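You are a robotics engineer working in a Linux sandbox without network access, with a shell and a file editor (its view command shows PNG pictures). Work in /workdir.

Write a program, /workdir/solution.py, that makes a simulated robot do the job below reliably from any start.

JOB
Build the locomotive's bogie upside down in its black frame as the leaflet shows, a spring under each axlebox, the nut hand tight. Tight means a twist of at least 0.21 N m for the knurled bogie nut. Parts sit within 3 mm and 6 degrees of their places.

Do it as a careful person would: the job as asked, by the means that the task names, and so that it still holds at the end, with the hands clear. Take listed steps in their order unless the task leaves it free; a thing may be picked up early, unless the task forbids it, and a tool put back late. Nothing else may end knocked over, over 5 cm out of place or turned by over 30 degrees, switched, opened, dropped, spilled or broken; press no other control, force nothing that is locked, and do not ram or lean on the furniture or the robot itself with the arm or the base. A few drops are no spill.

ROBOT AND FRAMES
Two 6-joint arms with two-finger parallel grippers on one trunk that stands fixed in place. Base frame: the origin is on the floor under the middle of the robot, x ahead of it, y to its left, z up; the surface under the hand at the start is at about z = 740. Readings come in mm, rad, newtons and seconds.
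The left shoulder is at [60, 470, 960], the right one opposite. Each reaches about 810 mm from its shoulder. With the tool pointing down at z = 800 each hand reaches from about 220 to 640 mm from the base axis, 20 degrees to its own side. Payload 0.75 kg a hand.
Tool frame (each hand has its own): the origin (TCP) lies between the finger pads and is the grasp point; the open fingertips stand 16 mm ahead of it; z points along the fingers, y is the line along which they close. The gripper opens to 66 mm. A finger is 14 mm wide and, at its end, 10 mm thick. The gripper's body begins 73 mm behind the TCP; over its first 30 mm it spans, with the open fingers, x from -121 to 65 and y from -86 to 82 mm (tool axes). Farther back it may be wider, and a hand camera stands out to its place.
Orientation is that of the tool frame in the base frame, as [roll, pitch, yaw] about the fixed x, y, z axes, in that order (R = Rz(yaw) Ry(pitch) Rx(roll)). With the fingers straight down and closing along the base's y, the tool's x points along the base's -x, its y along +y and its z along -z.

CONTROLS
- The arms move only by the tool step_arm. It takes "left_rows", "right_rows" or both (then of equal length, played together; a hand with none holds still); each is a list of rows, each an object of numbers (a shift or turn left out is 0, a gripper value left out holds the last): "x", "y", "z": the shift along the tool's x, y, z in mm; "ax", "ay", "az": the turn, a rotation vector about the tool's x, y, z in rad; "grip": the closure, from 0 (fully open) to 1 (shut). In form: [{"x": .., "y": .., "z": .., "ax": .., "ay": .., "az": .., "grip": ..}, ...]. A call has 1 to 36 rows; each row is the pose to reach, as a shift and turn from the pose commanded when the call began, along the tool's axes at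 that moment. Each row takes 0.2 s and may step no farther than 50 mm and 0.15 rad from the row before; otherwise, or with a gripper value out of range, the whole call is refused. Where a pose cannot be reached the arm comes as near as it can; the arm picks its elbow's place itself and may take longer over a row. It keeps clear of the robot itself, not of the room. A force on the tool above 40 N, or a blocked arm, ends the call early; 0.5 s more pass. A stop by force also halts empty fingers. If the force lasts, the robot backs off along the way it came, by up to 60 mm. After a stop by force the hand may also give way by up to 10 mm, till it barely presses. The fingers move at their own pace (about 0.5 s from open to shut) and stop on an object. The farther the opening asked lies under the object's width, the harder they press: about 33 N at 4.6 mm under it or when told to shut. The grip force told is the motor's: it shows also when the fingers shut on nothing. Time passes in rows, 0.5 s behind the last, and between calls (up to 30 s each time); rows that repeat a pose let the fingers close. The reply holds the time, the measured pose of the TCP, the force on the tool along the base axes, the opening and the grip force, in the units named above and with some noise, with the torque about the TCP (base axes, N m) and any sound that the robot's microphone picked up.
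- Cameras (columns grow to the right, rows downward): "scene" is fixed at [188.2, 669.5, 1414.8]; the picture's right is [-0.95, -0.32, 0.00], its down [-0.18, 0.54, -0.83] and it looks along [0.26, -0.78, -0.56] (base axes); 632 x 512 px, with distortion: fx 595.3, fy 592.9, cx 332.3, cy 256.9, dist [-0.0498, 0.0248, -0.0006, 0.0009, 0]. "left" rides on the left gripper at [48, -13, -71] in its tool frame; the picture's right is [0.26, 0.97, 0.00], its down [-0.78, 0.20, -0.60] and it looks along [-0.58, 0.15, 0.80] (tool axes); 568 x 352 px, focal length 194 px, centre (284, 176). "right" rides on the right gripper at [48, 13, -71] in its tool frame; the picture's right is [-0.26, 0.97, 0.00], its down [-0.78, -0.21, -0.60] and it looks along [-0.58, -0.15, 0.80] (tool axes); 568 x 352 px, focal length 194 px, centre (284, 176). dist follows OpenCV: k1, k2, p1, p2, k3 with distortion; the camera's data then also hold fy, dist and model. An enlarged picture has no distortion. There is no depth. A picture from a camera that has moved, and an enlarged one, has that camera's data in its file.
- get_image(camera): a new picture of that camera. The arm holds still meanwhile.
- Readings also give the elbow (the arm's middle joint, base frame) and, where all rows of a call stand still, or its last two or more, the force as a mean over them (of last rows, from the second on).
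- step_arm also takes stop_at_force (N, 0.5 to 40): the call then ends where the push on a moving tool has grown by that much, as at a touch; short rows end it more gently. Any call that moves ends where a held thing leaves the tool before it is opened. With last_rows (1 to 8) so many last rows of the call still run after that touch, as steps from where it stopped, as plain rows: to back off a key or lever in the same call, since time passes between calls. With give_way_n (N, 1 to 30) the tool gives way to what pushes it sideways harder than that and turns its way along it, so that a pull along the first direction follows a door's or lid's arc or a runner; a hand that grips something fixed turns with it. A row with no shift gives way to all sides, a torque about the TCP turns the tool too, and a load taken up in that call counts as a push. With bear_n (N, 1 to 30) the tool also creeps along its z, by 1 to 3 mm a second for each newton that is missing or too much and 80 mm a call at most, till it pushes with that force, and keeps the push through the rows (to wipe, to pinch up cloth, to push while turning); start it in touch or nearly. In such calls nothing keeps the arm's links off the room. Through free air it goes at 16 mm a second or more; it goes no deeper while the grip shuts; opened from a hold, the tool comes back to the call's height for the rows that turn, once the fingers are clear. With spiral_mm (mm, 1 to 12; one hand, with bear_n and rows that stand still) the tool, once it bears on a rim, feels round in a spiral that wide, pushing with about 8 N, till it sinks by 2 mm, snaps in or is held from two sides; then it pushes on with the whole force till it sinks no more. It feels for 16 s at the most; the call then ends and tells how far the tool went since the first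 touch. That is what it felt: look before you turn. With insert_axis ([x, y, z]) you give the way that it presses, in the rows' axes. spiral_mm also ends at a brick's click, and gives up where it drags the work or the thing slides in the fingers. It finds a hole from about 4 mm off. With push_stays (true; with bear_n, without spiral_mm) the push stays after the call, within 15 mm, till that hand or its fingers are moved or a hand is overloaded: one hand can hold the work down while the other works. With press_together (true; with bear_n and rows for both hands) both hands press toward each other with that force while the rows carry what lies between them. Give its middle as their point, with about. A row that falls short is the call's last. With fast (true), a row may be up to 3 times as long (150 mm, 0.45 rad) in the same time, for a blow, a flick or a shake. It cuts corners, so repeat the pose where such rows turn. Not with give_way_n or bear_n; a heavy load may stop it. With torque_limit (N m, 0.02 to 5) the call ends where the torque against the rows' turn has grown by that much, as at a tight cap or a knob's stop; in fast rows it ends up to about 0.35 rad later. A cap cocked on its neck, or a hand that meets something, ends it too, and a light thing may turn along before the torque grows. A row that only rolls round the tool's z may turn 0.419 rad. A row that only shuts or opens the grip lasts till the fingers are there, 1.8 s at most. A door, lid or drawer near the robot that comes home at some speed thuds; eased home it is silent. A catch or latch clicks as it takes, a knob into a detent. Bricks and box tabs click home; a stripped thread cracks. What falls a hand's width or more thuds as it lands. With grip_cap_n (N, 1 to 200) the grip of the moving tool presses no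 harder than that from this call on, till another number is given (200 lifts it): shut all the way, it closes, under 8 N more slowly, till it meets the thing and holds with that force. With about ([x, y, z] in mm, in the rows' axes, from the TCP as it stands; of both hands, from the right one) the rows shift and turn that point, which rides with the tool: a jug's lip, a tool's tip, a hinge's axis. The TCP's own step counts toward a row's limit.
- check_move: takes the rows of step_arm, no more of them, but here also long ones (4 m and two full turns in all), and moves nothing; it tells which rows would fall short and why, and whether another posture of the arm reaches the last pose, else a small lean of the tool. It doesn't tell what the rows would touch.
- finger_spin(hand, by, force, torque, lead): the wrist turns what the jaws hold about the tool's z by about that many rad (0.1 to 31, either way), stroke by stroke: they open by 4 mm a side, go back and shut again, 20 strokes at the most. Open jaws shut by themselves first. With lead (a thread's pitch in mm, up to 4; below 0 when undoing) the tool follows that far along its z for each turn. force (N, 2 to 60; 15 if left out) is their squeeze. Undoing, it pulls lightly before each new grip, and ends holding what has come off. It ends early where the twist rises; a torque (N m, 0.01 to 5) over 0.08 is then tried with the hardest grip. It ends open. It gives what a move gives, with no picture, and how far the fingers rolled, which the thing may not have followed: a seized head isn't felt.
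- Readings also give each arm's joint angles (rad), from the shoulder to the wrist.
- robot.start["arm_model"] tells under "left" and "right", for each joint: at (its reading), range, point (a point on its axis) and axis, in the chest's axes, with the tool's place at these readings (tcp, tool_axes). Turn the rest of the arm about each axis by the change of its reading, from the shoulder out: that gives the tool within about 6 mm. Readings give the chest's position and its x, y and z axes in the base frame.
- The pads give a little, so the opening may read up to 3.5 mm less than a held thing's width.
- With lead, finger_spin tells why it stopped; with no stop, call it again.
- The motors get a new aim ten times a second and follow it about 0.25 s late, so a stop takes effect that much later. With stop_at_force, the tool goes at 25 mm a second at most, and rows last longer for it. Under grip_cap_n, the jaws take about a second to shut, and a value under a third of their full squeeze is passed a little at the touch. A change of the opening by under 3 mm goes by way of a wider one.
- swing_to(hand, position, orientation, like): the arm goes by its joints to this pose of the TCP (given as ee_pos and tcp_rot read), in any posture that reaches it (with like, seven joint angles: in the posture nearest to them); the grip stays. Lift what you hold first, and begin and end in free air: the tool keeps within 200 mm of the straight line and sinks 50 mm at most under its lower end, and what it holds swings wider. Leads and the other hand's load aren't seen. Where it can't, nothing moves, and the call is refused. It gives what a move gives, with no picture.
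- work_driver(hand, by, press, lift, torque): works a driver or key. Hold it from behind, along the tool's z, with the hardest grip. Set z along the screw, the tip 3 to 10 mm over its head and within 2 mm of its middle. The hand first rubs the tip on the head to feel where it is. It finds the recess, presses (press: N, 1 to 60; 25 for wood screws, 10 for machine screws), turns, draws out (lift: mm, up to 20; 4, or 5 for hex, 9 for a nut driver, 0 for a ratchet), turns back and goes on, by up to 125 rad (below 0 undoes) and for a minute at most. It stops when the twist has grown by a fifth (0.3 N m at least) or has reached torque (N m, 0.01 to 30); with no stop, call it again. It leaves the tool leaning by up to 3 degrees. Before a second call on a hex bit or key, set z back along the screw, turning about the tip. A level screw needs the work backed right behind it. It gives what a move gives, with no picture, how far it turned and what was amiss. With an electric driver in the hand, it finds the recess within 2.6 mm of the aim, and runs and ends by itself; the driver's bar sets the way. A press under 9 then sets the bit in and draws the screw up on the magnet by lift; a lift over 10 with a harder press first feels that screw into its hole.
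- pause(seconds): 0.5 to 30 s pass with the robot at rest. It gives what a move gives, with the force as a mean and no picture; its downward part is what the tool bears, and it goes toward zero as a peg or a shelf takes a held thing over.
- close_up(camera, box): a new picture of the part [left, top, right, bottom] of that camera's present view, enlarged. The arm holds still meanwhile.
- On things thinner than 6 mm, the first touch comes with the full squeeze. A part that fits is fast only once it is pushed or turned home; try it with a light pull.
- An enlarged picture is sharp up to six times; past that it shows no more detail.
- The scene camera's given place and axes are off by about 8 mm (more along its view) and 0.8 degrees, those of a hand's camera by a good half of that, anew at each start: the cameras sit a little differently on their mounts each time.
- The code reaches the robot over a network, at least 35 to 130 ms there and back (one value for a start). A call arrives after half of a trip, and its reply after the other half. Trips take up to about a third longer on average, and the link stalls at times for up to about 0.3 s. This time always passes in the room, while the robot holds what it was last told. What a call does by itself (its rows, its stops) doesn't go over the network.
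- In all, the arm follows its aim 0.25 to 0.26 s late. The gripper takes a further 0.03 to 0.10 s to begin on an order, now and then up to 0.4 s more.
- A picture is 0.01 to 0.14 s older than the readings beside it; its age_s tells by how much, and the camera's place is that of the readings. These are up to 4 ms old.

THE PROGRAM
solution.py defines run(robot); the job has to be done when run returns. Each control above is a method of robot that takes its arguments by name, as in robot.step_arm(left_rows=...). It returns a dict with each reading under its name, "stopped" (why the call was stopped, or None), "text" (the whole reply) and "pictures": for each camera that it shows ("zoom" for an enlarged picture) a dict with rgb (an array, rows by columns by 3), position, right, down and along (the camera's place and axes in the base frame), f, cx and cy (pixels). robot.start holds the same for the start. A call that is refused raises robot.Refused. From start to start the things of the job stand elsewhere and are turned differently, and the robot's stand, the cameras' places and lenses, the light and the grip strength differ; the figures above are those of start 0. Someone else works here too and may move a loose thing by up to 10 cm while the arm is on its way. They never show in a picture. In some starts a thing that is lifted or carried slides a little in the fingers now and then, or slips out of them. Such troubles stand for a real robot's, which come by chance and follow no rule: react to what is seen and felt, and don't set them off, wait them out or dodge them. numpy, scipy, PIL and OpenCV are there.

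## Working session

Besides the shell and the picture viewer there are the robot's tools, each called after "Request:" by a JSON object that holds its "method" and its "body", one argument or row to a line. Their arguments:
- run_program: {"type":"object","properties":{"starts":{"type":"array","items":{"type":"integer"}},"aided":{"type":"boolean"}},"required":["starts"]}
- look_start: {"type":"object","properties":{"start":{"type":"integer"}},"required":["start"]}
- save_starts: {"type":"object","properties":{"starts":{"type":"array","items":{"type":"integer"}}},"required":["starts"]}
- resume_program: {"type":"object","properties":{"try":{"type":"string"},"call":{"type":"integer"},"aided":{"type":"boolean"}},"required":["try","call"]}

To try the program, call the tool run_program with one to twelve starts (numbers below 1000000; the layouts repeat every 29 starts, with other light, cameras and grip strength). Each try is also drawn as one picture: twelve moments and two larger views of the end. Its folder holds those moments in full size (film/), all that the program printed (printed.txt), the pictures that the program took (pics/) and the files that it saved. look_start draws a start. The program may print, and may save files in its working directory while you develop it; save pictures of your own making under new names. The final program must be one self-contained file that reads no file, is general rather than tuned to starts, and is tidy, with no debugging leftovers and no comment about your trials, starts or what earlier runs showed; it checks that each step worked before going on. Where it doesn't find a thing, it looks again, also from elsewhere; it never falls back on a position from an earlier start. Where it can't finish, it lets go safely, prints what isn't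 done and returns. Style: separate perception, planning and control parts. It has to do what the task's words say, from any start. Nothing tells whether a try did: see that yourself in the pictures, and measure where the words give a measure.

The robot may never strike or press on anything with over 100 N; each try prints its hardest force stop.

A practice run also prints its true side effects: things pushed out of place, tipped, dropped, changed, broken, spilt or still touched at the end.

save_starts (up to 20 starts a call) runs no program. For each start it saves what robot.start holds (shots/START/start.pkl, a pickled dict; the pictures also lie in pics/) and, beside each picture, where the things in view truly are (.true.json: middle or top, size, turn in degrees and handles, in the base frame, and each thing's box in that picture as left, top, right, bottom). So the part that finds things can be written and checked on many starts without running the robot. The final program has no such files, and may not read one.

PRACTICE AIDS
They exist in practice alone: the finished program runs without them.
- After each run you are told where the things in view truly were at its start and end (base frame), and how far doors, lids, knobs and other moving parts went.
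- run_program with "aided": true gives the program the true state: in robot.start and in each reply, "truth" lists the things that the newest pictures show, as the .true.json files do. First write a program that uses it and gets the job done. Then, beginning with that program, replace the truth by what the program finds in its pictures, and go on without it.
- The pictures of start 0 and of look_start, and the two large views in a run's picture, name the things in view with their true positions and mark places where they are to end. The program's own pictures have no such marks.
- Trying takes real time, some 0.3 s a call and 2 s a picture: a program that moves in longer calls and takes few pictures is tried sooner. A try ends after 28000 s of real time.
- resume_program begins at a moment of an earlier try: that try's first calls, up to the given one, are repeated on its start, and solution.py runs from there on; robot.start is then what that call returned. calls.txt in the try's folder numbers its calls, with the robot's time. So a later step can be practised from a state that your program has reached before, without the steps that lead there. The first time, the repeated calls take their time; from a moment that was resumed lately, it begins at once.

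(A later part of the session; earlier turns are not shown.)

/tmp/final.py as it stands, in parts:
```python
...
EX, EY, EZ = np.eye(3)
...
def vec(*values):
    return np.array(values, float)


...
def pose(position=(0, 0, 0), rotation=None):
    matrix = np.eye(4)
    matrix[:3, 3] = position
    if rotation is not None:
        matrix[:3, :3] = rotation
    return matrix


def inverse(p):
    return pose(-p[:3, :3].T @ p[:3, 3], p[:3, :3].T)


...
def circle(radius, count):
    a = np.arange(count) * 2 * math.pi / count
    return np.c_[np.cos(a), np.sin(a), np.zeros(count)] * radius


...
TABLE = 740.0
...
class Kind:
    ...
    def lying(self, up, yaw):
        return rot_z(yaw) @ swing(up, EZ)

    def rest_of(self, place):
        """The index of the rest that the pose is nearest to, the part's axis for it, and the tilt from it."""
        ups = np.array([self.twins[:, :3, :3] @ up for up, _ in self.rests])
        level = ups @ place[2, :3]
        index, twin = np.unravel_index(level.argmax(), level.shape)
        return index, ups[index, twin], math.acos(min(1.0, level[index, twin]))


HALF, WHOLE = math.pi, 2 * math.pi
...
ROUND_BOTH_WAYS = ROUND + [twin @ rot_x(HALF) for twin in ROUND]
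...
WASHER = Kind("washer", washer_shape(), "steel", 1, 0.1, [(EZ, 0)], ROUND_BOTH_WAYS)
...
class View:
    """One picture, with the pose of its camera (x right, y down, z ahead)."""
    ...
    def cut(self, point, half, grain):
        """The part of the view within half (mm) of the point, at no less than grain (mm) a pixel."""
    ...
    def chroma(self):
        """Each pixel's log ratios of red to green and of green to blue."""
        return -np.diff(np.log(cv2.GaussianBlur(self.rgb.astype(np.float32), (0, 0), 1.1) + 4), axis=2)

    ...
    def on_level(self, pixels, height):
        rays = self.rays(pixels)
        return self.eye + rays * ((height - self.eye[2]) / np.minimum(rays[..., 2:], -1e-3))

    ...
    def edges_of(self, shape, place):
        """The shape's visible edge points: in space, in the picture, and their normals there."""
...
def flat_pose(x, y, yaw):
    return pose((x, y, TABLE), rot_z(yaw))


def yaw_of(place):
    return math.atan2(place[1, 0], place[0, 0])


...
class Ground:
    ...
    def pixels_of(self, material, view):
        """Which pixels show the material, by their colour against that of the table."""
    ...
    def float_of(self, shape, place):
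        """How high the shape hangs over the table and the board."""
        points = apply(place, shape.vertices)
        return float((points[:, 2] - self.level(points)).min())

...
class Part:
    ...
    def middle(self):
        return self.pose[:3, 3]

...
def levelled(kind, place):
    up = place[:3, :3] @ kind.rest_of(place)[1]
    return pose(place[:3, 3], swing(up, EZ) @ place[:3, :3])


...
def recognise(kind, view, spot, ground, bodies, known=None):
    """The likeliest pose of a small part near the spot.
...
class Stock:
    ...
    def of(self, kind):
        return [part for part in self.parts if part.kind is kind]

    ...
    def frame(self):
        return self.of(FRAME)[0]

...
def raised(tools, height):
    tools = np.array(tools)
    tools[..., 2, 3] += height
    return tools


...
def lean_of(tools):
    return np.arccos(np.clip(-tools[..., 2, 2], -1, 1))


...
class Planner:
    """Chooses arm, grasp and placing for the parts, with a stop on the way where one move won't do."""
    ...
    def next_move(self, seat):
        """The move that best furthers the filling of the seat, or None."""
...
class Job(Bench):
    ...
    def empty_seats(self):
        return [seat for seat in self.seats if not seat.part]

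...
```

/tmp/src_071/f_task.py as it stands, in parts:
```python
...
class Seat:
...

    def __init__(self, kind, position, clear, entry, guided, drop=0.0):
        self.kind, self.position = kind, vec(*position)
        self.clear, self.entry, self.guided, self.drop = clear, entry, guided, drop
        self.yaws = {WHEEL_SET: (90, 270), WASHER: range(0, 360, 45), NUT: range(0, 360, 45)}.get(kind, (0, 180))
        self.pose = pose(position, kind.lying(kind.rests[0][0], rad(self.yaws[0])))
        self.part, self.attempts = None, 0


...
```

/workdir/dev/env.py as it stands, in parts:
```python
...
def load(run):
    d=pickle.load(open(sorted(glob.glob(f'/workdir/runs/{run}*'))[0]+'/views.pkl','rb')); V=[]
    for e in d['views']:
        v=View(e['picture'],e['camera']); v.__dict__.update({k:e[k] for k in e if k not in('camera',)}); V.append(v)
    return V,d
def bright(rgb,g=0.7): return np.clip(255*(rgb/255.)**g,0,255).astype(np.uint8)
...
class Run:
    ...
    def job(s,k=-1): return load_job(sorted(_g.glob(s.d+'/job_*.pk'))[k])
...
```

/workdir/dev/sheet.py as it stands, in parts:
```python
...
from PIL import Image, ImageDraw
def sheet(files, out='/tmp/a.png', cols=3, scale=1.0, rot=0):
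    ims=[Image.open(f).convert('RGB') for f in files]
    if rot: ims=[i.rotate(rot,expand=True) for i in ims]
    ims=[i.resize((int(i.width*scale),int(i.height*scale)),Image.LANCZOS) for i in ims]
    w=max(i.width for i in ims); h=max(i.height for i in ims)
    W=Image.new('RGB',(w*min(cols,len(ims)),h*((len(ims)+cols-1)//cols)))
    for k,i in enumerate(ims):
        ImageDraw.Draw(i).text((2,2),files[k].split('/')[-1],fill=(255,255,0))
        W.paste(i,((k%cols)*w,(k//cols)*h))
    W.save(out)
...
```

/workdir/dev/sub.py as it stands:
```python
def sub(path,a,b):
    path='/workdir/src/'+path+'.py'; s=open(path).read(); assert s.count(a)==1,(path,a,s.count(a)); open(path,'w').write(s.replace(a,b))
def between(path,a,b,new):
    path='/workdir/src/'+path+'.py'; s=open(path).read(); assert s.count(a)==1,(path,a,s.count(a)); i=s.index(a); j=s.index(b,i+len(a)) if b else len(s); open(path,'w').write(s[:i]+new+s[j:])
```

```bash
cd /workdir; cat > /tmp/sh.py <<'E'
import sys,glob,cv2,numpy as np,os,json
d='/workdir/runs/071_start140/pics/'
fs=sorted(glob.glob(d+'*.png'),key=lambda f:int(os.path.basename(f).split('_')[0]))
W=np.array([408,-70,762.]); out=[]
for f in fs:
    n=int(os.path.basename(f).split('_')[0])
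    if n<640 or 'scene' in f: continue
    j=json.load(open(f[:-3]+'json'))
    if not out and n<645: print(j)
    p=W-np.array(j['position']); z=p@j['along']; u=j['cx']+j['f']*(p@j['right'])/z; v=j['cy']+j['f']*(p@j['down'])/z
    im=cv2.imread(f); s=j['f']/z
    if z>0 and 0<u<im.shape[1] and 0<v<im.shape[0] and s>1.0:
        M=np.array([[200/(90*s),0,100-u*200/(90*s)],[0,200/(90*s),100-v*200/(90*s)]]); c=cv2.warpAffine(im,M,(200,200),flags=cv2.INTER_AREA)
        cv2.putText(c,'%d %.1f'%(n,s),(2,14),0,0.5,(0,255,255)); out.append(c)
print(len(out)); out=out[:28]; out+=[out[0]*0]*(-len(out)%7)
cv2.imwrite('/tmp/a.png',np.vstack([np.hstack(out[i:i+7]) for i in range(0,len(out),7)]))
E
python3 /tmp/sh.py; sed -n 160,200p src/b_shapes.py; sed -n 1,150p src/f_task.py
```

```text
{'position': [394.0, -111.1, 1036.2], 'right': [-0.051, 0.9986, -0.0111], 'down': [0.8161, 0.0481, 0.576], 'along': [0.5757, 0.0203, -0.8174], 'f': 194.5, 'cx': 284.0, 'cy': 176.0, 'age_s': 0.028}
77
BOARD, RIM, FIXTURES = board_shape(), rim_shape(), fixtures_shape()


class Kind:
    """A sort of part.

    rests lists the ways it can lie, the wanted one first: the part's axis that then points up, and
    the span of turns on the table that look different. twins are the turns that leave it the same.
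    """

    def __init__(self, name, shape, material, count, weight, rests, twins):
        self.name, self.shape, self.material, self.count = name, shape, material, count
        self.weight, self.rests = weight, rests
        self.twins = np.array([pose(rotation=twin) for twin in twins])

    def lying(self, up, yaw):
        return rot_z(yaw) @ swing(up, EZ)

    def rest_of(self, place):
        """The index of the rest that the pose is nearest to, the part's axis for it, and the tilt from it."""
        ups = np.array([self.twins[:, :3, :3] @ up for up, _ in self.rests])
        level = ups @ place[2, :3]
        index, twin = np.unravel_index(level.argmax(), level.shape)
        return index, ups[index, twin], math.acos(min(1.0, level[index, twin]))


HALF, WHOLE = math.pi, 2 * math.pi
TWOFOLD = [np.eye(3), rot_z(HALF)]
ROUND = [rot_z(rad(a)) for a in range(0, 360, 15)]
ROUND_BOTH_WAYS = ROUND + [twin @ rot_x(HALF) for twin in ROUND]

PARTS_BOARD = Kind("parts board", BOARD, "mat", 1, 0.0, [(EZ, WHOLE)], [np.eye(3)])
FRAME = Kind("frame", frame_shape(), "red", 1, 0.0, [(EZ, HALF)], TWOFOLD)
SPRING = Kind("spring", spring_shape(), "steel", 4, 0.0, [(EZ, 0), (EX, HALF)], ROUND_BOTH_WAYS)
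AXLEBOX = Kind("axlebox", axlebox_shape(), "bronze", 4, 0.5, [(EZ, HALF), (EY, WHOLE), (EX, WHOLE), (-EZ, HALF)], TWOFOLD)
WHEEL_SET = Kind("wheel set", wheel_set_shape(), "green", 2, 4.2, [(EX, HALF), (EZ, 0)], ROUND_BOTH_WAYS)
KEEP_PLATE = Kind("keep plate", keep_plate_shape(), "steel", 1, 2.2, [(EZ, HALF), (-EZ, HALF)], TWOFOLD)
WASHER = Kind("washer", washer_shape(), "steel", 1, 0.1, [(EZ, 0)], ROUND_BOTH_WAYS)
NUT = Kind("nut", nut_shape(), "brass", 1, 0.6, [(EZ, 0), (EX, WHOLE), (-EZ, 0)], ROUND)
LARGE, SMALL = (FRAME, WHEEL_SET, KEEP_PLATE), (SPRING, AXLEBOX, WASHER, NUT)

# ======================================================================================
# Planning: how to take a part, and where to put it
# ======================================================================================

def contacts(a, b, across=(0 * EX,)):
    return np.vstack([np.linspace(a, b, 11) + shift for shift in across])


def holds_of(kind):
    """The ways to pinch the kind: middle, closing axis, width, where the pads touch it (from the
    middle), the share of that to be covered, the depths in the hand to try, and a cost."""
    end_ring = circle(1.0, 12)
    if kind is SPRING:
        return [(0 * EZ, EY, 11.7, contacts(-6.5 * EZ, 6.5 * EZ), 0.6, (10, 11.5, 13, 14, 15), 0),
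                (0 * EZ, EZ, 14.0, 5 * end_ring, 0.6, (10, 12, 14), 0.3)]
    if kind is AXLEBOX:
        upright = (-10 * EZ, 10 * EZ)
        return [(0 * EZ, EY, 18.6, contacts(*upright, (-5 * EX, 0 * EX, 5 * EX)), 0.5, (8, 11, 14, 17, 20), 0),
                (0 * EZ, EX, 30.0, contacts(*upright, (-8 * EY, 8 * EY)), 0.25, (7, 10, 13, 16, 19), 0.3)] + [
                (0 * EZ, side * EZ, 22.0, contacts(-8 * EY, 8 * EY, (-7 * EX, 7 * EX)), 0.3, (9, 12), 1.5) for side in (1, -1)]
    if kind is WASHER:
        return [(0 * EZ, EY, 22.6, contacts(-1.5 * EZ, 1.5 * EZ), 0.9, (11, 12.3, 13.6, 14.6), 0)]
    if kind is NUT:
        return [(3 * EZ, EY, 27.8, contacts(-5.5 * EZ, 5.5 * EZ), 0.85, (5, 8, 10, 12, 14), 0)] + [
            (0 * EZ, side * EZ, 18.0, 7 * end_ring, 0.5, (6, 9, 12), 0.3) for side in (1, -1)]
    if kind is WHEEL_SET:
        return [(z * EZ, EY, 13.0, contacts(-4 * EZ, 4 * EZ), 0.6, (6,), 0.06 * abs(z)) for z in (0, 7)] + [
            (vec(31, 0, 47.5), side * EZ, 11.0, contacts(-4 * EX, 4 * EX), 0.6, (2,), 3.0) for side in (1, -1)]
    if kind is KEEP_PLATE:
        return [(y * EY, EX, 44.0, contacts(-3.5 * EZ, 3.5 * EZ), 0.9, (8, 10.5, 13), 0.04 * abs(y)) for y in (0, 8, -8)] + [
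            (vec(x, 30, -2.3), side * EY, 12.0, contacts(-4 * EX, 4 * EX), 0.6, (9, 12, 14.5), 1 + 0.02 * abs(x))
            for x in (-45, -35, 35, 45) for side in (1, -1)]
    if kind is FRAME:
        return [(vec(x, 30, 42), side * EY, 11.8, contacts(-4 * EZ, 4 * EZ), 0.6, (4,), 0.01 * abs(x))
                for x in (-38, -25, 25, 38) for side in (1, -1)]
    return [(vec(x, y, 13), closing, 7.0, contacts(-2 * EZ, 2 * EZ), 0.4, (14.2,), 0.01 * abs(y))
            for x, y in PEGS for closing in circle(1.0, 12)]


@functools.lru_cache(maxsize=None)
def grasps_of(kind):
    """All grasps of the kind: the tool's poses in the part's axes, the widths and the costs."""
    tools, widths, costs = [], [], []
    for middle, closing, width, touched, wanted, depths, cost in holds_of(kind):
        first = unit(np.cross(closing, EX if abs(closing[0]) < 0.5 else EY))
        for angle in np.radians(np.arange(0, 360, 7.5)):
            along = turn(angle * closing) @ first
            axes = np.c_[np.cross(closing, along), closing, along]
            for aside, depth in itertools.product((0, 2.5, -2.5, 4.5, -4.5, 6.5, -6.5) if kind in SMALL else (0,), depths):
                x, _, z = (touched @ axes + (aside, 0, depth)).T
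                covered = np.clip(np.minimum(7 - np.abs(x), TIP - z) / 4, 0, 1).mean() / wanted
                if covered > 0.2:
                    tools.append(pose(middle - axes @ (aside, 0, depth), axes))
                    widths.append(width)
                    costs.append(cost + 0.06 * abs(aside) + 0.01 * depth + 3 * max(0.0, 1 - covered) ** 2)
    tools = (kind.twins[:, None] @ np.array(tools)).reshape(-1, 4, 4)
    distinct = np.unique(tools[:, :3].reshape(-1, 12).round(2) + 0.0, axis=0, return_index=True)[1]
    return tools[distinct], np.take(widths, distinct, mode="wrap"), np.take(costs, distinct, mode="wrap")


def lies_lengthwise(kind, place):
    """Whether it is a small part that, as it lies, has to be met from a certain side."""
    return kind in SMALL and kind.rests[kind.rest_of(place)[0]][1] > 0


def skewed_grasps(kind, place):
    """Grasps that meet the lying part askew. They will do to bring it nearer, but not to turn or fit it."""
    grasps, widths, costs = grasps_of(kind)
    up, skews = kind.rest_of(place)[1], np.radians((-30, -20, -10, 10, 20, 30))
    level = np.abs(grasps[:, :3, 1] @ up) < 0.3
    return (np.concatenate([pose(rotation=turn(skew * up)) @ grasps[level] for skew in skews]),
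            np.concatenate([widths[level] + kind.shape.radius * abs(skew) for skew in skews]),
            np.concatenate([costs[level] + 1 + 4 * abs(skew) for skew in skews]))


def squared(kind, place):
    """The same pose, a round part being spun so that its y axis lies level."""
    if len(kind.twins) == len(TWOFOLD):
        return place
    axis = place[:3, 2]
    level = unit(np.cross(axis, EZ if abs(axis[2]) < 0.999 else EX))
    return pose(place[:3, 3], np.c_[np.cross(level, axis), level, axis])


def aligned(kind, place, like):
    """The same pose, as the twin that is turned least from the other pose."""
    twins = place @ kind.twins
    place = twins[np.einsum("nij,ij->n", twins[:, :3, :3], like[:3, :3]).argmax()]
    if len(kind.twins) == len(TWOFOLD):
        return place
    return pose(place[:3, 3], swing(like[:3, 2], place[:3, 2]) @ like[:3, :3])


def stances(kind, rest):
    """The part's orientations in that rest, but for turns about the vertical."""
    turned = pose(rotation=kind.lying(kind.rests[rest][0], 0)) @ kind.twins
    return turned[np.unique(turned[:, 2, :3].round(3) + 0.0, axis=0, return_index=True)[1]]


@functools.lru_cache(maxsize=None)
def underside(kind, rest):
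    """Points on the part's lower side, as it lies in that rest on the origin."""
    place = stances(kind, rest)[0]
    box = apply(place, kind.shape.box_corners)
    axes = [np.linspace(a, b, 2 + int((b - a) / step)) for a, b, step in zip(box.min(0), box.max(0), (8, 8, 3))]
    points = np.stack(np.meshgrid(*axes), -1).reshape(-1, 3)
    points = points[kind.shape.distance(apply(inverse(place), points)) < 2.5]
    return points[np.unique(points[:, :2], axis=0, return_index=True)[1]] - box[:, 2].min() * EZ


def lean_of(tools):
    return np.arccos(np.clip(-tools[..., 2, 2], -1, 1))


def posture_cost(chain, tools, weight=0.0):
    """Prefers an upright hand clear of the robot's body, joints clear of their limits and an elbow that is well bent."""
    q = chain.joints(tools)
    slack = np.minimum(q - JOINT_LOW, JOINT_HIGH - q).min(-1)
    wrist, off_platform = tools[..., :2, 3] - HAND * tools[..., :2, 2], platform_gap(tools)
    possible = (slack > 0.02) & (np.linalg.norm(wrist, axis=-1) > 235) & (wrist[..., 0] > 190) & (off_platform > 6)
    cost = 1.5 * lean_of(tools) ** 2 + 3 * np.maximum(0.15 - slack, 0) + 0.02 * np.abs(q[..., 5]) + 0.15 * q[..., 3] ** 2
    cost += 0.1 * np.maximum(26 - off_platform, 0)
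    cost += (0.4 + 0.1 * weight) * (np.maximum(false_force(q, weight) - 23, 0) / 6) ** 2
    excess = overload(q, weight) + 0.1
    return np.where(possible, cost + (excess > 0) * (0.8 + 0.5 * excess), np.inf)


def crowding(clearance, least):
    cost = 6 / np.maximum(clearance, 1.0) ** 2 - 6 / FAR ** 2 + 6 * np.maximum(1 - clearance, 0)
    return np.where(clearance > least, cost, np.inf)


def cheapest(costs, count):
    """The indices of the lowest finite costs."""
    order = np.argpartition(costs, min(count, len(costs) - 1))[:count]
    return order[np.isfinite(costs[order])]


def sorts_of(poses, millimetres):
    """One pose of each sort, as indices, and the sort of each pose; within a sort, they are so near to each other."""
    keys = np.c_[poses[:, :3, :3].reshape(-1, 9) * 10, poses[:, :3, 3] / millimetres].round() + 0.0
    _, typical, sort = np.unique(keys, True, True, axis=0)
    return typical, sort.ravel()


class Seat:
    """A place in the frame: a part's pose there, and how far above it the part first meets the frame
    (clear), has to be in line (entry), would slide home by itself (guided) and is to be let go (drop)."""
```

View /tmp/a.png

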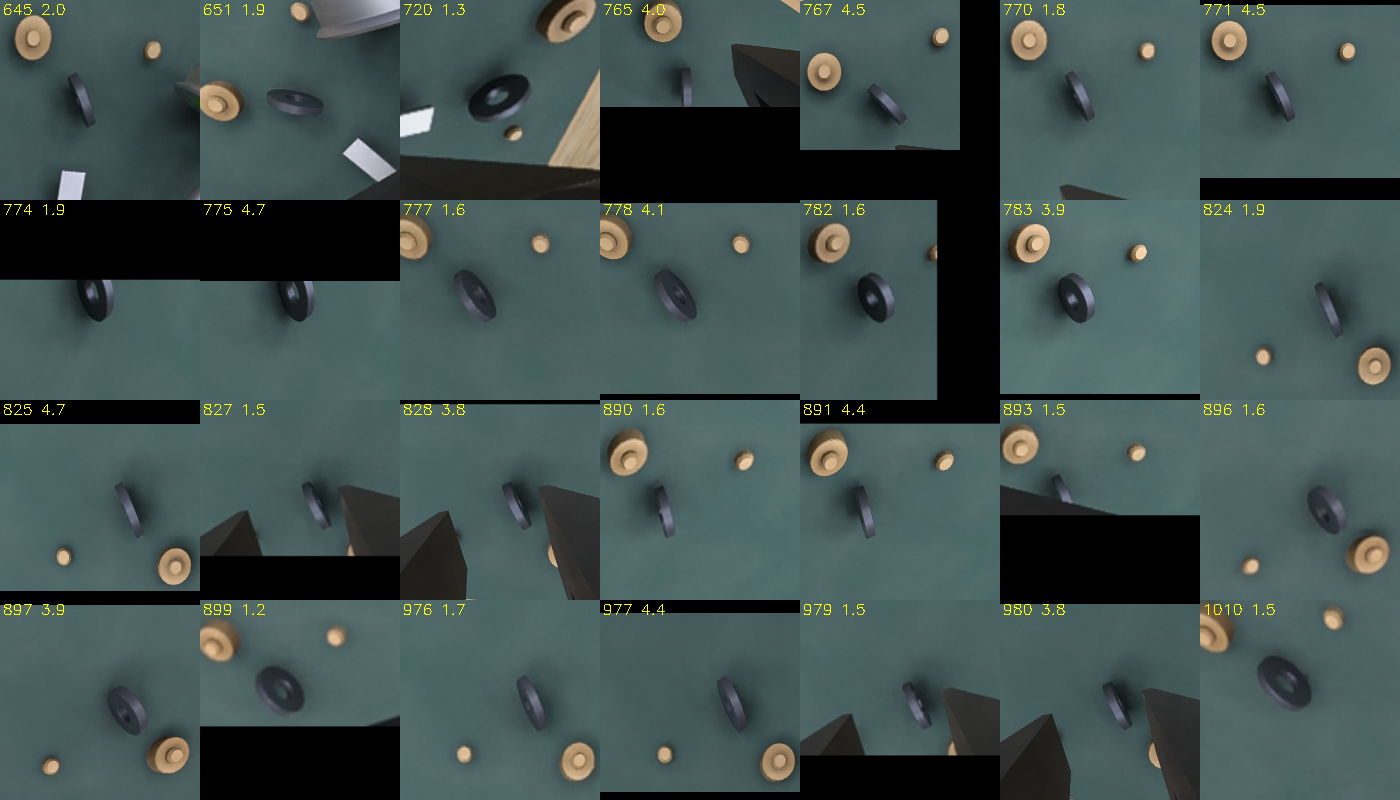

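```bash
cd /workdir; sed -i 's/if n<640 or/if n>646 or/; s/s>1.0:/s>0.55:/; s/out=out\[:28\]/out=out[-28:]/; s/W=np.array(\[408,-70,762.\])/W=np.array([398,-82,760.])/; s/90\*s/150*s/g; s/if not out and n<645: print(j)/pass/' /tmp/sh.py; python3 /tmp/sh.py; ls runs/071_start140/pics | grep png | sort -n | awk -F_ '$1>560 && $1<660' | tr '\n' ' '; sed -n 150,420p src/f_task.py
```

```text
51
562_zoom.png 563_right.png 565_zoom.png 566_right.png 568_zoom.png 569_right.png 585_right.png 586_zoom.png 591_zoom.png 611_zoom.png 622_right.png 625_zoom.png 644_right.png 645_zoom.png 648_right.png 651_zoom.png 
    def __init__(self, kind, position, clear, entry, guided, drop=0.0):
        self.kind, self.position = kind, vec(*position)
        self.clear, self.entry, self.guided, self.drop = clear, entry, guided, drop
        self.yaws = {WHEEL_SET: (90, 270), WASHER: range(0, 360, 45), NUT: range(0, 360, 45)}.get(kind, (0, 180))
        self.pose = pose(position, kind.lying(kind.rests[0][0], rad(self.yaws[0])))
        self.part, self.attempts = None, 0


def seats_in_order():
    return [*(Seat(SPRING, (x, y, 21), 38, 7, 3.1) for x, y in SLOTS),
            *(Seat(AXLEBOX, (x, y, 39), 24, 24, 13) for x, y in SLOTS),
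            *(Seat(WHEEL_SET, (x, 0, 41.3), 50, 16.3, 11.6, 8.5) for x in (60, -60)),
            Seat(KEEP_PLATE, (0, 0, 56), 31, 26, 3.1),
            Seat(WASHER, (0, 0, 62), 18, 18, 10, 4.5),
            Seat(NUT, (0, 0, 73), 14, 14, 10.1, 7)]


class Move:
    """One pick and place: the tool's pose in the part's axes, and the part's pose where it is let go."""

    def __init__(self, arm, part, start, grasp, width, openings, goal, seat, cost):
        self.arm, self.part, self.start, self.grasp, self.width = arm, part, start, grasp, width
        self.opening, self.release = openings
        self.goal, self.seat, self.cost = goal, seat, cost
        self.site, self.askew = None, False

    @property
    def pick(self):
        return self.start @ self.grasp

    def is_held(self):
        return self.width - 4.5 - 0.55 * self.askew * self.part.kind.shape.radius < self.arm.gap < self.width + 2.5


APPROACH, MOST_LEAN = 18.0, rad(53)


def hover_over(kind, tools):
    return raised(backed(tools, APPROACH), 24 if kind in SMALL else 50)


class Planner:
    """Chooses arm, grasp and placing for the parts, with a stop on the way where one move won't do."""

    STOP_COST, ROLLING_COST, GOOD_COST, POOR_COST = 1.2, 1.2, 2.2, 9.2
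    ROOM_TO_TAKE, ROOM_TO_LEAVE = -0.3, 1.0
    DRAGS, MOST_DRAG = np.vstack([circle(15, 12), circle(29, 12)]), 33.0

    def __init__(self, stock, left, right):
        self.stock, self.left, self.right = stock, left, right
        self.mishaps, self.dragged = [], {FRAME: 0 * EX, PARTS_BOARD: 0 * EX}

    def pose_cost(self, arm, tools, kind):
        """The cost of the postures, and of being like those in which something went wrong."""
        costs = posture_cost(arm.chain, tools, kind.weight)
        for failed in self.mishaps:
            alike = (tools[..., :3, :3] * failed[:3, :3]).sum((-1, -2)) > 2.9
            costs += 2.5 * alike * (np.linalg.norm(tools[..., :3, 3] - failed[:3, 3], axis=-1) < 30)
        return costs

    def placing_cost(self, arm, tools, kind, seat):
        """The same, but a seat needs a shoulder that can still lift its load."""
        strain = np.maximum(overload(arm.chain.joints(tools), kind.weight) + 0.1, 0) if seat else 0
        return self.pose_cost(arm, tools, kind) + 8 * strain

    def picks(self, arm, kind, start, others, askew):
        """The grasps that the arm reaches above the ground and whose pads are free, with their widths and first costs."""
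        grasps, widths, costs = skewed_grasps(kind, start) if askew else grasps_of(kind)
        keep = grasps[:, :3, 2] @ start[2, :3] < -math.cos(MOST_LEAN)
        keep[keep] = others.clearance(start @ grasps[keep], widths[keep] + 4.6, PAD_CORNERS) > self.ROOM_TO_TAKE
        grasps, widths, costs = grasps[keep], widths[keep], costs[keep]
        height = others.height(start @ grasps, widths + 8)
        costs = costs + self.pose_cost(arm, start @ grasps, kind) + 0.2 * np.maximum(3 - height, 0)
        keep = np.isfinite(costs) & (height > 0.4)
        return grasps[keep], widths[keep], costs[keep]

    def taking(self, arm, kind, tools, widths, room, others):
        """The cost of what stands near each pick, and the opening that leaves most room."""
        openings = np.minimum(widths[:, None] + 2 * vec(7, 4, 2.3), OPENING)
        clear = np.array([room.clearance(tools, gaps, FINGER_SKIN) for gaps in openings.T])
        opening = openings[np.arange(len(tools)), (clear + 0.05 * openings.T * (clear > 1.0)).argmax(0)]
        clear, hover = clear.max(0), hover_over(kind, tools)
        good = np.flatnonzero(clear > self.ROOM_TO_TAKE)
        if len(good):
            way = [(room, tools, opening, BODY_SKIN), (room, backed(tools, APPROACH / 2), opening, FINGER_SKIN),
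                   (room, backed(tools, APPROACH), opening, slice(None)), (others, raised(tools, 12), widths, FINGER_SKIN)]
            clear[good] = np.min([clear[good]] + [space.clearance(poses[good], gaps[good], skin) for space, poses, gaps, skin in way], 0)
        reached = arm.chain.slack(np.array([hover, raised(tools, 25)])).min(0) > -0.08
        return np.where(reached, crowding(clear, self.ROOM_TO_TAKE), np.inf), opening

    def leaving(self, arm, kind, tools, widths, room, rise):
        """The cost of what stands near each placing, and the opening to let go with."""
        openings = np.minimum(widths[:, None] + 2 * (vec(10, 4.5) if kind is WHEEL_SET else vec(4.5, 2.5)), OPENING)
        clear = np.array([room.clearance(tools, gaps, FINGER_SKIN) for gaps in openings.T])
        choice = (clear[0] < np.minimum(clear[1], 3.0)).astype(int)
        clear = clear[choice, np.arange(len(tools))]
        good = np.flatnonzero(clear > self.ROOM_TO_LEAVE)
        if len(good):
            clear[good] = np.minimum(clear[good], room.clearance(tools[good], widths[good]))
        reached = arm.chain.slack(raised(tools, rise)) > 0
        return np.where(reached, crowding(clear, self.ROOM_TO_LEAVE) + 0.3 * choice, np.inf), openings[np.arange(len(tools)), choice]

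    def settings(self, kind, grasps, widths, ways, rest, seat):
        """The ways to set the grasped part down about the origin: the grasp's index, the part's pose, a cost."""
        index, way = np.nonzero(lean_of(ways @ grasps[:, None]) < MOST_LEAN + rad(20))
        places, costs = ways[way], np.zeros(len(index))
        if not len(index):
            return index, places, costs
        if kind.rests[rest][1] == 0:
            closing = (places @ grasps[index])[:, :2, 1]
            places[:, :3, :3] = Rotation.from_euler("z", np.arctan2(*closing.T)[:, None]).as_matrix() @ places[:, :3, :3]
        tools = places @ grasps[index]
        if seat:
            keep, costs = lean_of(tools) < rad(40), 2 * lean_of(tools) ** 2
            if kind is NUT:
                aside = np.linalg.norm(tools[:, :2, 3], axis=1)
                keep, costs = (lean_of(tools) < rad(7)) & (aside < 4), 4 * aside
            return index[keep], raised(places[keep], seat.drop), costs[keep]
        steep = np.flatnonzero((lean_of(tools) > rad(25)) & (np.abs(tools[:, 2, 1]) < 0.05) & (kind in SMALL))
        hinges = unit(np.cross(tools[steep, :3, 2], -EZ))
        for tilt in (rad(10), rad(20)) if len(steep) else ():
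            tipped = places[steep]
            tipped[:, :3, :3] = Rotation.from_rotvec(tilt * hinges).as_matrix() @ tipped[:, :3, :3]
            index, places = np.r_[index, index[steep]], np.concatenate([places, tipped])
            costs = np.r_[costs, np.full(len(steep), 12 * tilt ** 2)]
        places = raised(places, -(places[:, 2, :3] @ kind.shape.vertices.T).min(1))
        tools = places @ grasps[index]
        lowest = (hand_points(tools, widths[index] + 9, OUTERMOST)[..., 2] - 2 * SKIN_ROOM[OUTERMOST]).min(1)
        drop = np.maximum(1.0 - lowest, 0)
        keep = (drop < (7 if kind is KEEP_PLATE else 5)) & (lean_of(tools) < MOST_LEAN)
        return index[keep], raised(places, drop)[keep], (costs + 0.4 * drop)[keep]

    def best_move(self, arm, part, start, rest, sites, site_costs, seat=None, held=None, ignoring=(), askew=False):
        """The cheapest move of the part from the start onto one of the sites (level poses), or None.

        Reach is reckoned for all pairs of grasp and site; the room around them only for the most
        promising ones. With held (a move under way), the grasp is given.
        """
        kind, start = part.kind, squared(part.kind, start)
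        others = self.stock.room(part, *ignoring)
        room = others.with_body(kind.shape, start)
        grasps, widths, costs = (held.grasp[None], vec(held.width), vec(0)) if held else self.picks(arm, kind, start, others, askew)
        ways = pose(rotation=levelled(kind, start)[:3, :3])[None] if askew else stances(kind, rest)
        index, places, extra = self.settings(kind, grasps, widths, ways, rest, seat)
        if not len(index) or not len(sites):
            return None
        on_site = places @ grasps[index]
        samples, alike = sorts_of(on_site, 0.2)
        typical, sort = sorts_of(on_site[samples], 0.2 if seat else 40)
        placing = (self.placing_cost(arm, sites @ on_site[samples[typical], None], kind, seat) + site_costs)[sort]
        rise = seat.clear + 8 - seat.drop if seat else 25
        opening, release = np.full(len(grasps), held.opening if held else np.nan), np.full(placing.shape, np.nan)
        for effort in itertools.count():
            picking, unseen = costs[index] + extra, np.isnan(opening[index])
            hoped, checked = picking + placing.min(1)[alike], np.where(np.isnan(release), np.inf, placing)
            known = np.where(unseen, np.inf, picking + checked.min(1)[alike])
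            if known.min() <= hoped.min() + 0.05 * effort or effort > 40:
                break
            if unseen[hoped.argmin()]:
                batch = np.unique(index[cheapest(np.where(unseen, hoped, np.inf), 60 + 12 * effort)])
                more, opening[batch] = self.taking(arm, kind, start @ grasps[batch], widths[batch], room, others)
                costs[batch] += more
            else:
                lead = np.full(len(samples), np.inf)
                np.minimum.at(lead, alike[~unseen], picking[~unseen])
                batch = cheapest(np.where(np.isnan(release), lead[:, None] + placing, np.inf).ravel(), 60 + 12 * effort)
                batch = sample, site = np.unravel_index(batch, placing.shape)
                tools = sites[site] @ on_site[samples[sample]]
                more, release[batch] = self.leaving(arm, kind, tools, widths[index[samples[sample]]], others, rise)
                placing[batch] = self.placing_cost(arm, tools, kind, seat) + site_costs[site] + more
        row = known.argmin()
        if np.isinf(known[row]):
            return None
        chosen, site = index[row], checked[alike[row]].argmin()
        move = Move(arm, part, start, grasps[chosen], widths[chosen], (opening[chosen], release[alike[row], site]),
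                    sites[site] @ places[row], seat, known[row] - 0.8 * site_costs[site])
        move.site, move.askew = sites[site], held.askew if held else askew
        return move

    def into_frame(self, part, start, seat, **options):
        sites = np.array([self.stock.frame.pose @ pose(seat.position, rot_z(rad(yaw))) for yaw in seat.yaws])
        return self.best_move(self.right, part, start, 0, sites, np.zeros(len(sites)), seat, **options)

    def free_sites(self, arm, part, rest, away_from=(), ignoring=()):
        """Bare level places where the arm may leave the part, and their costs.

        The right hand has to reach them, unless the part is only taken away from some points.
        A wheel set is best left so that it would roll along the table and not toward its edge.
        """
        kind, room, spots = part.kind, self.stock.room(part, *ignoring), GRID[4::8, 4::8].reshape(-1, 2)
        reach = {a: np.linalg.norm(spots - a.chain.shoulder[:2], axis=1) for a in (arm, self.right)}
        costs = (np.maximum(reach[self.right] - 555, 0) / 50) ** 2
        costs = (np.minimum(costs, 5) if len(away_from) else costs) + (np.maximum(reach[arm] - 570, 0) / 90) ** 2
        costs += np.linalg.norm(spots - part.middle[:2], axis=1) / 500 + 30 / (at(room.ground.room, spots) + 1)
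        costs += np.maximum(330 - np.minimum(np.linalg.norm(spots, axis=1), reach[arm]), 0) / 40
        costs += 5 * np.maximum(1 - np.linalg.norm(spots - self.stock.frame.middle[:2], axis=1) / (150 + kind.shape.radius), 0)
        for point in away_from:
            costs += 8 * (np.linalg.norm(spots - point[:2], axis=1) < 70 + kind.shape.radius)
        usable = (costs < 12) & (room.ground.beyond_board(spots) < 340)
        spots, costs = np.c_[spots[usable], room.ground.level(spots[usable])], costs[usable]
        turns, under = np.array([rot_z(rad(yaw)) for yaw in range(0, 360, 15)]), underside(kind, rest)
        feet, rest_of_it = (spots[:, None, None] + under[which] @ turns.transpose(0, 2, 1)
                            for which in (under[:, 2] < 12, under[:, 2] >= 12))
        free = at(room.free, feet).min(2) * (room.ground.level(feet) == spots[:, None, None, 2]).all(2)
        free *= (rest_of_it[..., 2] + 6 > np.maximum(at(room.skyline, rest_of_it), at(room.ground.canopy, rest_of_it) + FAR)).all(2)
        costs = costs[:, None] + np.where(free > 7, 12 / np.maximum(free, 1), np.inf)
        costs += self.ROLLING_COST * (kind is WHEEL_SET) * (turns @ stances(kind, rest)[0][:3, 2])[:, 1] ** 2
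        sites, site_costs = [], []
        while len(sites) < 110 and np.isfinite(costs).any():
            best = costs.min(1).argmin()
            for yaw in np.flatnonzero(np.isfinite(costs[best])):
                sites.append(pose(spots[best], turns[yaw]))
                site_costs.append(costs[best, yaw])
            costs[np.linalg.norm(spots - spots[best], axis=1) < 45] = np.inf
        return np.reshape(sites, (-1, 4, 4)), np.array(site_costs)

    def onto_table(self, part, start, rest, away_from=(), ignoring=(), askew=False, unlike=()):
        """For each arm that can, its best move of the part to a free place, where it is to lie in that rest
        and to head otherwise than after the moves that it is to be unlike."""
        for arm in (self.right, self.left):
            if norm(start[:2, 3] - arm.chain.shoulder[:2]) < 790:
                sites, costs = self.free_sites(arm, part, rest, away_from, ignoring)
                for other in unlike:
                    keep = np.abs(sites[:, :3, 0] @ other.site[:3, 0]) < math.cos(rad(25))
                    sites, costs = sites[keep], costs[keep]
                move = self.best_move(arm, part, start, rest, sites, costs, ignoring=ignoring, askew=askew)
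                if move:
                    yield move

    def plan(self, part, seat, start=None, stops=2, ignoring=()):
        """The first move of the cheapest way into the seat with so many stops at most, and that way's cost."""
        start = part.pose if start is None else start
        best = self.into_frame(part, start, seat, ignoring=ignoring)
        best, cost = (best, best.cost) if best else (None, np.inf)
        lies = part.kind.rest_of(start)[0]
        ways = [(0, 0, False, self.GOOD_COST)] * (stops > 0)
        if stops > 1:
            ways += [(rest, 1, False, self.POOR_COST) for rest in {lies, 1 if lies else 0}]
            ways += [(lies, 1, True, self.POOR_COST)] * lies_lengthwise(part.kind, start)
        for rest, more_stops, askew, good_enough in ways:
            tried = []
            for _ in range(3 if rest and part.kind in SMALL else 1):
                moves = list(self.onto_table(part, start, rest, (), ignoring, askew, tried)) if cost > good_enough else []
                for move in moves:
                    if move.cost + self.STOP_COST < cost:
                        onward = self.plan(part, seat, levelled(part.kind, move.goal), more_stops, ignoring)[1]
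                        if move.cost + self.STOP_COST + onward < cost:
                            best, cost = move, move.cost + self.STOP_COST + onward
                if not moves:
                    break
                tried += moves
        return best, cost

    def clearing(self, part, away_from):
        """The cheapest move of the part, as it lies, away from the points, or None.

        The right arm is preferred, since the places that both arms reach are few.
        """
        rest = part.kind.rest_of(part.pose)[0]
        moves = list(self.onto_table(part, part.pose, rest, away_from))
        if lies_lengthwise(part.kind, part.pose) and all(move.cost > self.POOR_COST / 2 for move in moves):
            moves += self.onto_table(part, part.pose, rest, away_from, askew=True)
        return min(moves, key=lambda move: move.cost + 3 * (move.arm is self.left), default=None)

    def gripping(self, part, askew=False):
        """A cheap way to take hold of the part, as a move that leads nowhere, or None."""
        kind, start, others, moves = part.kind, squared(part.kind, part.pose), self.stock.room(part), []
        room = others if kind is PARTS_BOARD else others.with_body(kind.shape, start)
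        for arm in (self.right, self.left):
            if norm((part.middle - arm.chain.shoulder)[:2]) < 790:
```

View /tmp/a.png

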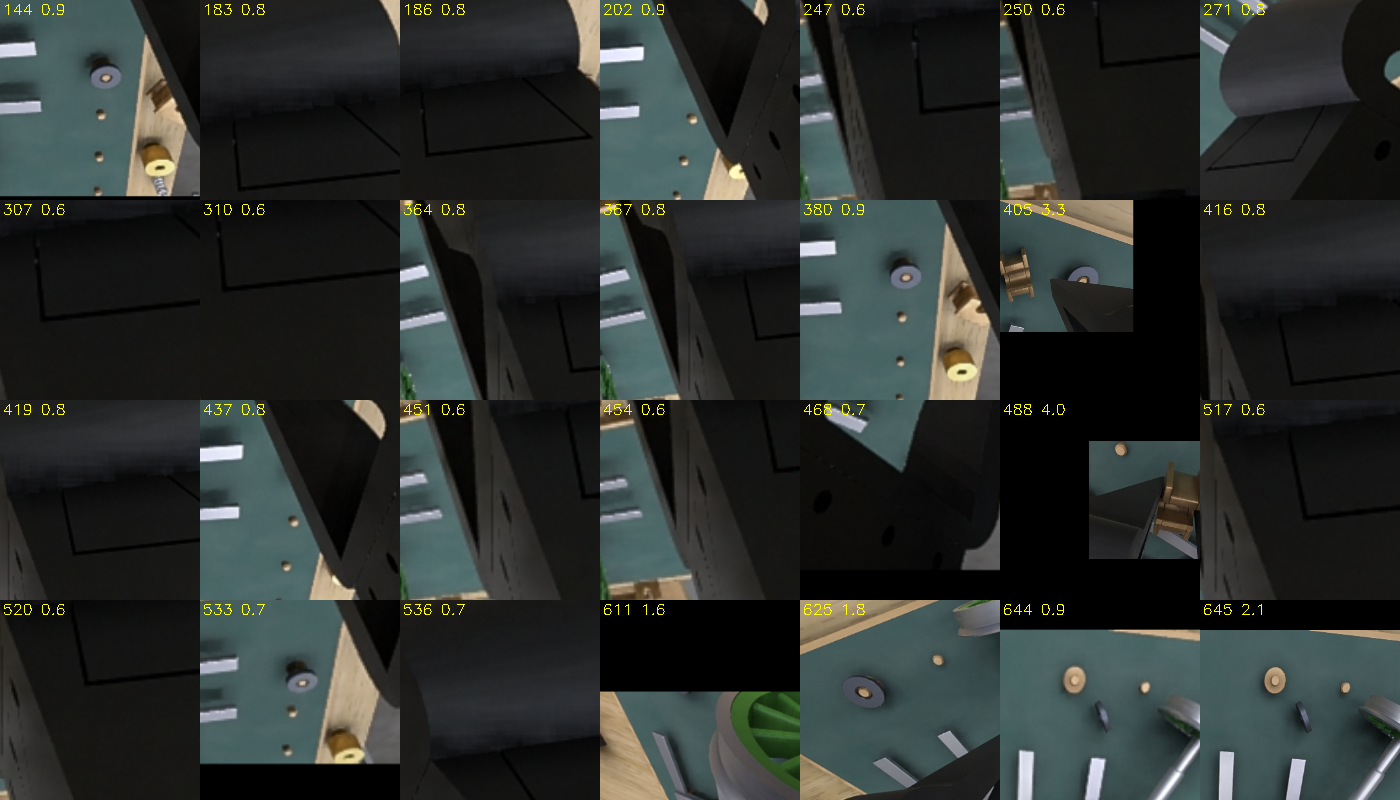

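```bash
cd /workdir; python3 - <<'E'
import cv2,numpy as np
d='/workdir/runs/071_start140/pics/'
ims=[cv2.resize(cv2.imread(d+f),(520,380)) for f in ('622_right.png','625_zoom.png','644_right.png','645_zoom.png')]
cv2.imwrite('/tmp/a.png',np.vstack([np.hstack(ims[:2]),np.hstack(ims[2:])]))
exec(open('dev/sub.py').read())
sub('b_shapes','"steel", 1, 0.1, [(EZ, 0)], ROUND_BOTH_WAYS)','"steel", 1, 0.1, [(EZ, 0), (EX, HALF)], ROUND_BOTH_WAYS)')
E
grep -n "WASHER" src/*.py | cut -c1-170
cat > /tmp/w1.py <<'E'
exec(open('/workdir/dev/env.py').read())
import time,json
R=Run('070_130'); fs=sorted(_g.glob(R.d+'/job_*.pk')); print(len(fs))
for k in range(len(fs)):
    j=R.job(k)
    if j.empty_seats() and j.empty_seats()[0].kind is WASHER: break
S=j.stock; j.planner=Planner(S,j.left,j.right); j.search=lambda *a:None
seat=j.empty_seats()[0]; p=S.of(WASHER)[0]; print(seat.kind.name,p.middle,S.frame.middle)
P0=p.middle.copy()
for d,yaw in (((21,25),0.3),((21,25),1.9),((60,-10),1.0),((-60,-60),2.5),((30,150),0.0)):
    p.pose=pose(P0+(*d,0),WASHER.lying(EX,yaw)); p.pose=raised(p.pose,-S.ground.float_of(*p.body)); t=time.time(); out=[]
    for k in range(4):
        m=j.planner.next_move(seat)
        if not m: out.append('NONE'); break
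        out.append('%s %s %s rest%d c%.1f lean%s w%.0f g%s z%.1f'%(m.arm.side,m.part.kind.name,'seat' if m.seat else 'table',WASHER.rest_of(m.goal)[0],m.cost,np.degrees(lean_of(np.array([m.pick,m.goal@m.grasp]))).round(),m.width,inverse(m.grasp)[:3,3].round(1),S.ground.float_of(WASHER.shape,m.goal)))
        if m.seat or m.part is not p: break
        p.pose=levelled(WASHER,m.goal); p.pose=raised(p.pose,-S.ground.float_of(*p.body))
    print(d,yaw,round(time.time()-t,1),out)
E
timeout 200 python3 /tmp/w1.py
```

```text
src/b_shapes.py:8:KEEP_PLATE_REST, WASHER_REST, WHEEL_SET_RESTS = vec(38, -95, 24), vec(-100, -90, 20), ((58, 20, 51), (58, 125, 51))
src/b_shapes.py:46:    shape.lathe([(7, 10), (7, 18)], pose((*WASHER_REST[:2], 0)))
src/b_shapes.py:47:    shape.lathe([(3.5, 18), (3.5, 24)], pose((*WASHER_REST[:2], 0)))
src/b_shapes.py:197:WASHER = Kind("washer", washer_shape(), "steel", 1, 0.1, [(EZ, 0), (EX, HALF)], ROUND_BOTH_WAYS)
src/b_shapes.py:199:LARGE, SMALL = (FRAME, WHEEL_SET, KEEP_PLATE), (SPRING, AXLEBOX, WASHER, NUT)
src/d_scene.py:48:HOLDERS = {WASHER: (WASHER_REST, 4.0), KEEP_PLATE: (KEEP_PLATE_REST, 30.0)}
src/d_stock.py:6:SURE = {FRAME: 0.55, WHEEL_SET: 0.45, KEEP_PLATE: 0.55, SPRING: 0.66, AXLEBOX: 0.62, WASHER: 0.74, NUT: 0.66}
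src/d_stock.py:42:        return [kind for kind in (*LARGE, WASHER, NUT, AXLEBOX, SPRING) if len(self.of(kind)) < kind.count]
src/d_stray.py:9:FOUND_ASTRAY = {SPRING: 0.5, AXLEBOX: 0.48, WHEEL_SET: 0.43, KEEP_PLATE: 0.45, WASHER: 0.56, NUT: 0.52}
src/d_stray.py:51:    rings = [(11, 6), (22, 12), (35, 14), (50, 16)] if kind in LARGE else [(24, 6)] + [(46, 16), (68, 16), (90, 16)] * (kind is WASHER)
src/d_stray.py:90:        elif kind is WASHER:
src/f_task.py:22:    if kind is WASHER:
src/f_task.py:154:        self.yaws = {WHEEL_SET: (90, 270), WASHER: range(0, 360, 45), NUT: range(0, 360, 45)}.get(kind, (0, 180))
src/f_task.py:164:            Seat(WASHER, (0, 0, 62), 18, 18, 10, 4.5),
src/f_task.py:520:        for kind, reach in ((WASHER, 200), (KEEP_PLATE, 200), (WHEEL_SET, 90), (AXLEBOX, 30)):
src/i_job.py:8:SEATED = {SPRING: 0.4, AXLEBOX: 0.42, WHEEL_SET: 0.45, KEEP_PLATE: 0.55, WASHER: 0.6, NUT: 0.6}
src/i_job.py:9:MOST_TILT = {SPRING: 6.0, AXLEBOX: 6.0, WHEEL_SET: 1.3, KEEP_PLATE: 3.0, WASHER: 6.0}
14
washer [370.89 -22.05 760.  ] [ 422.6  -205.3   740.52]
(21, 25) 0.3 2.0 ['right washer table rest0 c3.8 lean[30. 50.] w23 g[ 4.5  0.  13.6] z0.5', 'right washer seat rest0 c2.0 lean[0. 1.] w23 g[ 0.   0.  14.6] z64.9']
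(21, 25) 1.9 1.4 ['left washer table rest0 c3.7 lean[30. 50.] w23 g[ 4.5  0.  13.6] z0.5', 'right washer seat rest0 c2.0 lean[0. 1.] w23 g[-0.   0.  14.6] z64.9']
(60, -10) 1.0 0.8 ['right washer table rest0 c4.0 lean[30. 40.] w23 g[-2.5  0.  13.6] z0.0', 'right washer seat rest0 c2.0 lean[0. 1.] w23 g[ 0.   0.  14.6] z64.9']
(-60, -60) 2.5 4.1 ['right washer table rest1 c0.9 lean[15.  0.] w23 g[ 0.   0.  12.3] z0.0', 'right washer seat rest0 c4.9 lean[52. 37.] w23 g[-4.5  0.  13.6] z64.9']
(30, 150) 0.0 0.6 ['left washer table rest0 c3.6 lean[30. 50.] w23 g[ 4.5  0.  13.6] z0.5', 'right washer seat rest0 c2.0 lean[0. 1.] w23 g[-0.   0.  14.6] z64.9']
```

View /tmp/a.png

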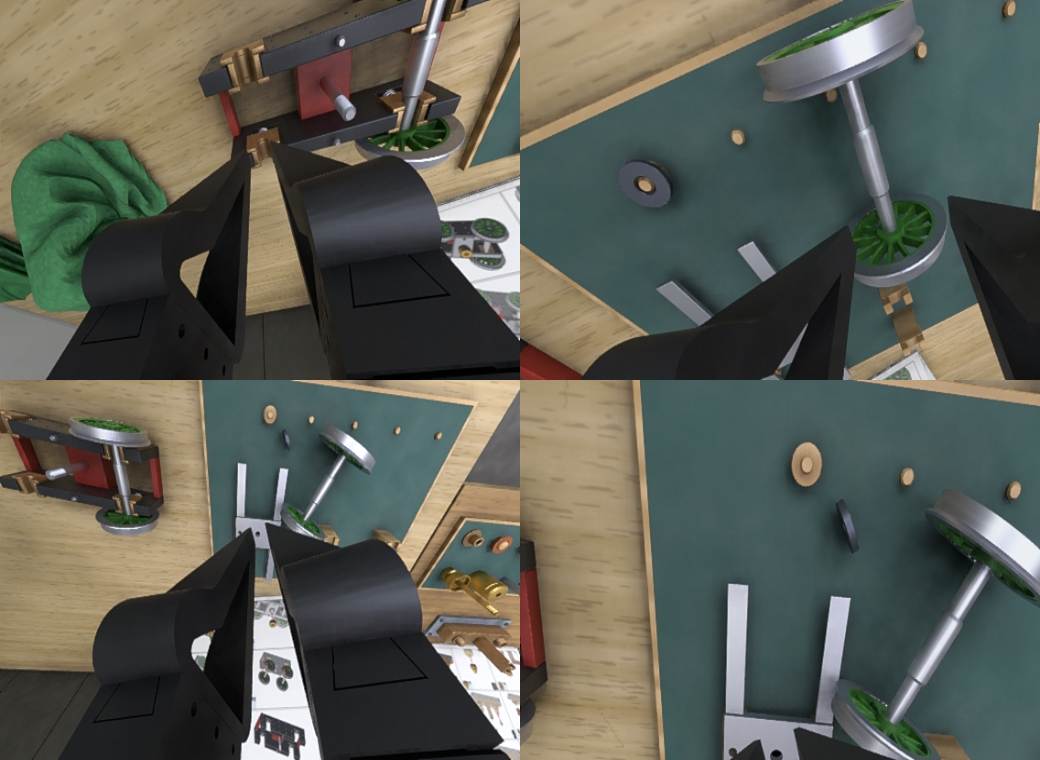

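```bash
cd /workdir; cat > /tmp/w2.py <<'E'
exec(open('/workdir/dev/env.py').read())
import time,json
R=Run('070_130'); j=R.job(0); G=j.stock.ground
print(G.board[:3,3],G.wood)
G.board=flat_pose(487,-5,yaw_of(G.board))
d='/workdir/runs/071_start140/pics/'
def V(f):
    js=json.load(open(d+f+'.json')); rgb=cv2.imread(d+f+'.png')[...,::-1].copy()
    v=View(dict(js,rgb=rgb),pose(js['position'],np.c_[js['right'],js['down'],js['along']])); v.side='right'; v.gap=14; v.tool=pose(vec(0,0,3000)); return v
v=V('644_right'); G.wood['right']=np.median(v.chroma()[150:200,20:180].reshape(-1,2),0); print(G.wood)
W=vec(408,-70,762); ims=[]
for n in (645,651,720,767,771,778,783,825,828,891,897,977,980,1010):
    v=V('%d_zoom'%n); t=time.time()
    # centre the spot on the steel-coloured / dark blob near the truth
    c=v.cut(W,22,0.3); m=G.pixels_of('steel',c); 
    spot=c.on_level(np.argwhere(m).mean(0)[::-1],TABLE+14) if m.any() else W
    f=recognise(WASHER,v,spot,G,[])
    print(n,WASHER.rest_of(f.pose)[0],round(f.score,2),np.round(getattr(f,'parts',0),2),f.pose[:3,3].round(),round(math.degrees(math.atan2(f.pose[1,2],f.pose[0,2]))%180),round(time.time()-t,1))
    c=v.cut(f.pose[:3,3],25,0.1); im=cv2.resize(bright(c.rgb),(200,200)); k=200/c.size; im2=im.copy()
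    for u in c.edges_of(WASHER.shape,f.pose)[1]: cv2.circle(im2,tuple((u*k).astype(int)),0,(255,0,0),-1)
    im[cv2.resize(G.pixels_of('steel',c).astype(np.uint8),(200,200))>0,0]=200
    ims.append(np.vstack([im,im2]))
cv2.imwrite('/tmp/a.png',np.vstack([np.hstack(ims[:7]),np.hstack(ims[7:])])[...,::-1])
E
python3 /tmp/w2.py
```

```text
[492.05  46.64 740.  ] {'left': array([0.05, 0.2 ], dtype=float32), 'right': array([0.09, 0.22], dtype=float32)}
{'left': array([0.05, 0.2 ], dtype=float32), 'right': array([0.12, 0.27], dtype=float32)}
645 1 0.58 [0.66 0.52] [409. -78. 761.] 121 0.2
651 1 0.5 [0.68 0.37] [408. -72. 761.] 122 0.1
720 1 0.37 [0.84 0.16] [408. -70. 761.] 118 0.1
767 1 0.55 [0.45 0.68] [408. -75. 761.] 125 0.2
771 1 0.61 [0.57 0.65] [407. -79. 761.] 120 0.1
778 1 0.45 [0.61 0.33] [407. -80. 761.] 119 0.1
783 1 0.49 [0.68 0.35] [408. -81. 761.] 121 0.1
825 1 0.6 [0.48 0.75] [405. -83. 761.] 121 0.1
828 1 0.63 [0.69 0.58] [406. -78. 761.] 120 0.1
891 1 0.59 [0.55 0.63] [415. -83. 761.] 124 0.1
897 1 0.51 [0.69 0.38] [402. -83. 761.] 123 0.1
977 1 0.55 [0.57 0.53] [407. -85. 761.] 120 0.1
980 1 0.59 [0.66 0.53] [406. -78. 761.] 121 0.1
1010 1 0.43 [0.76 0.25] [401. -74. 761.] 122 0.1
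```

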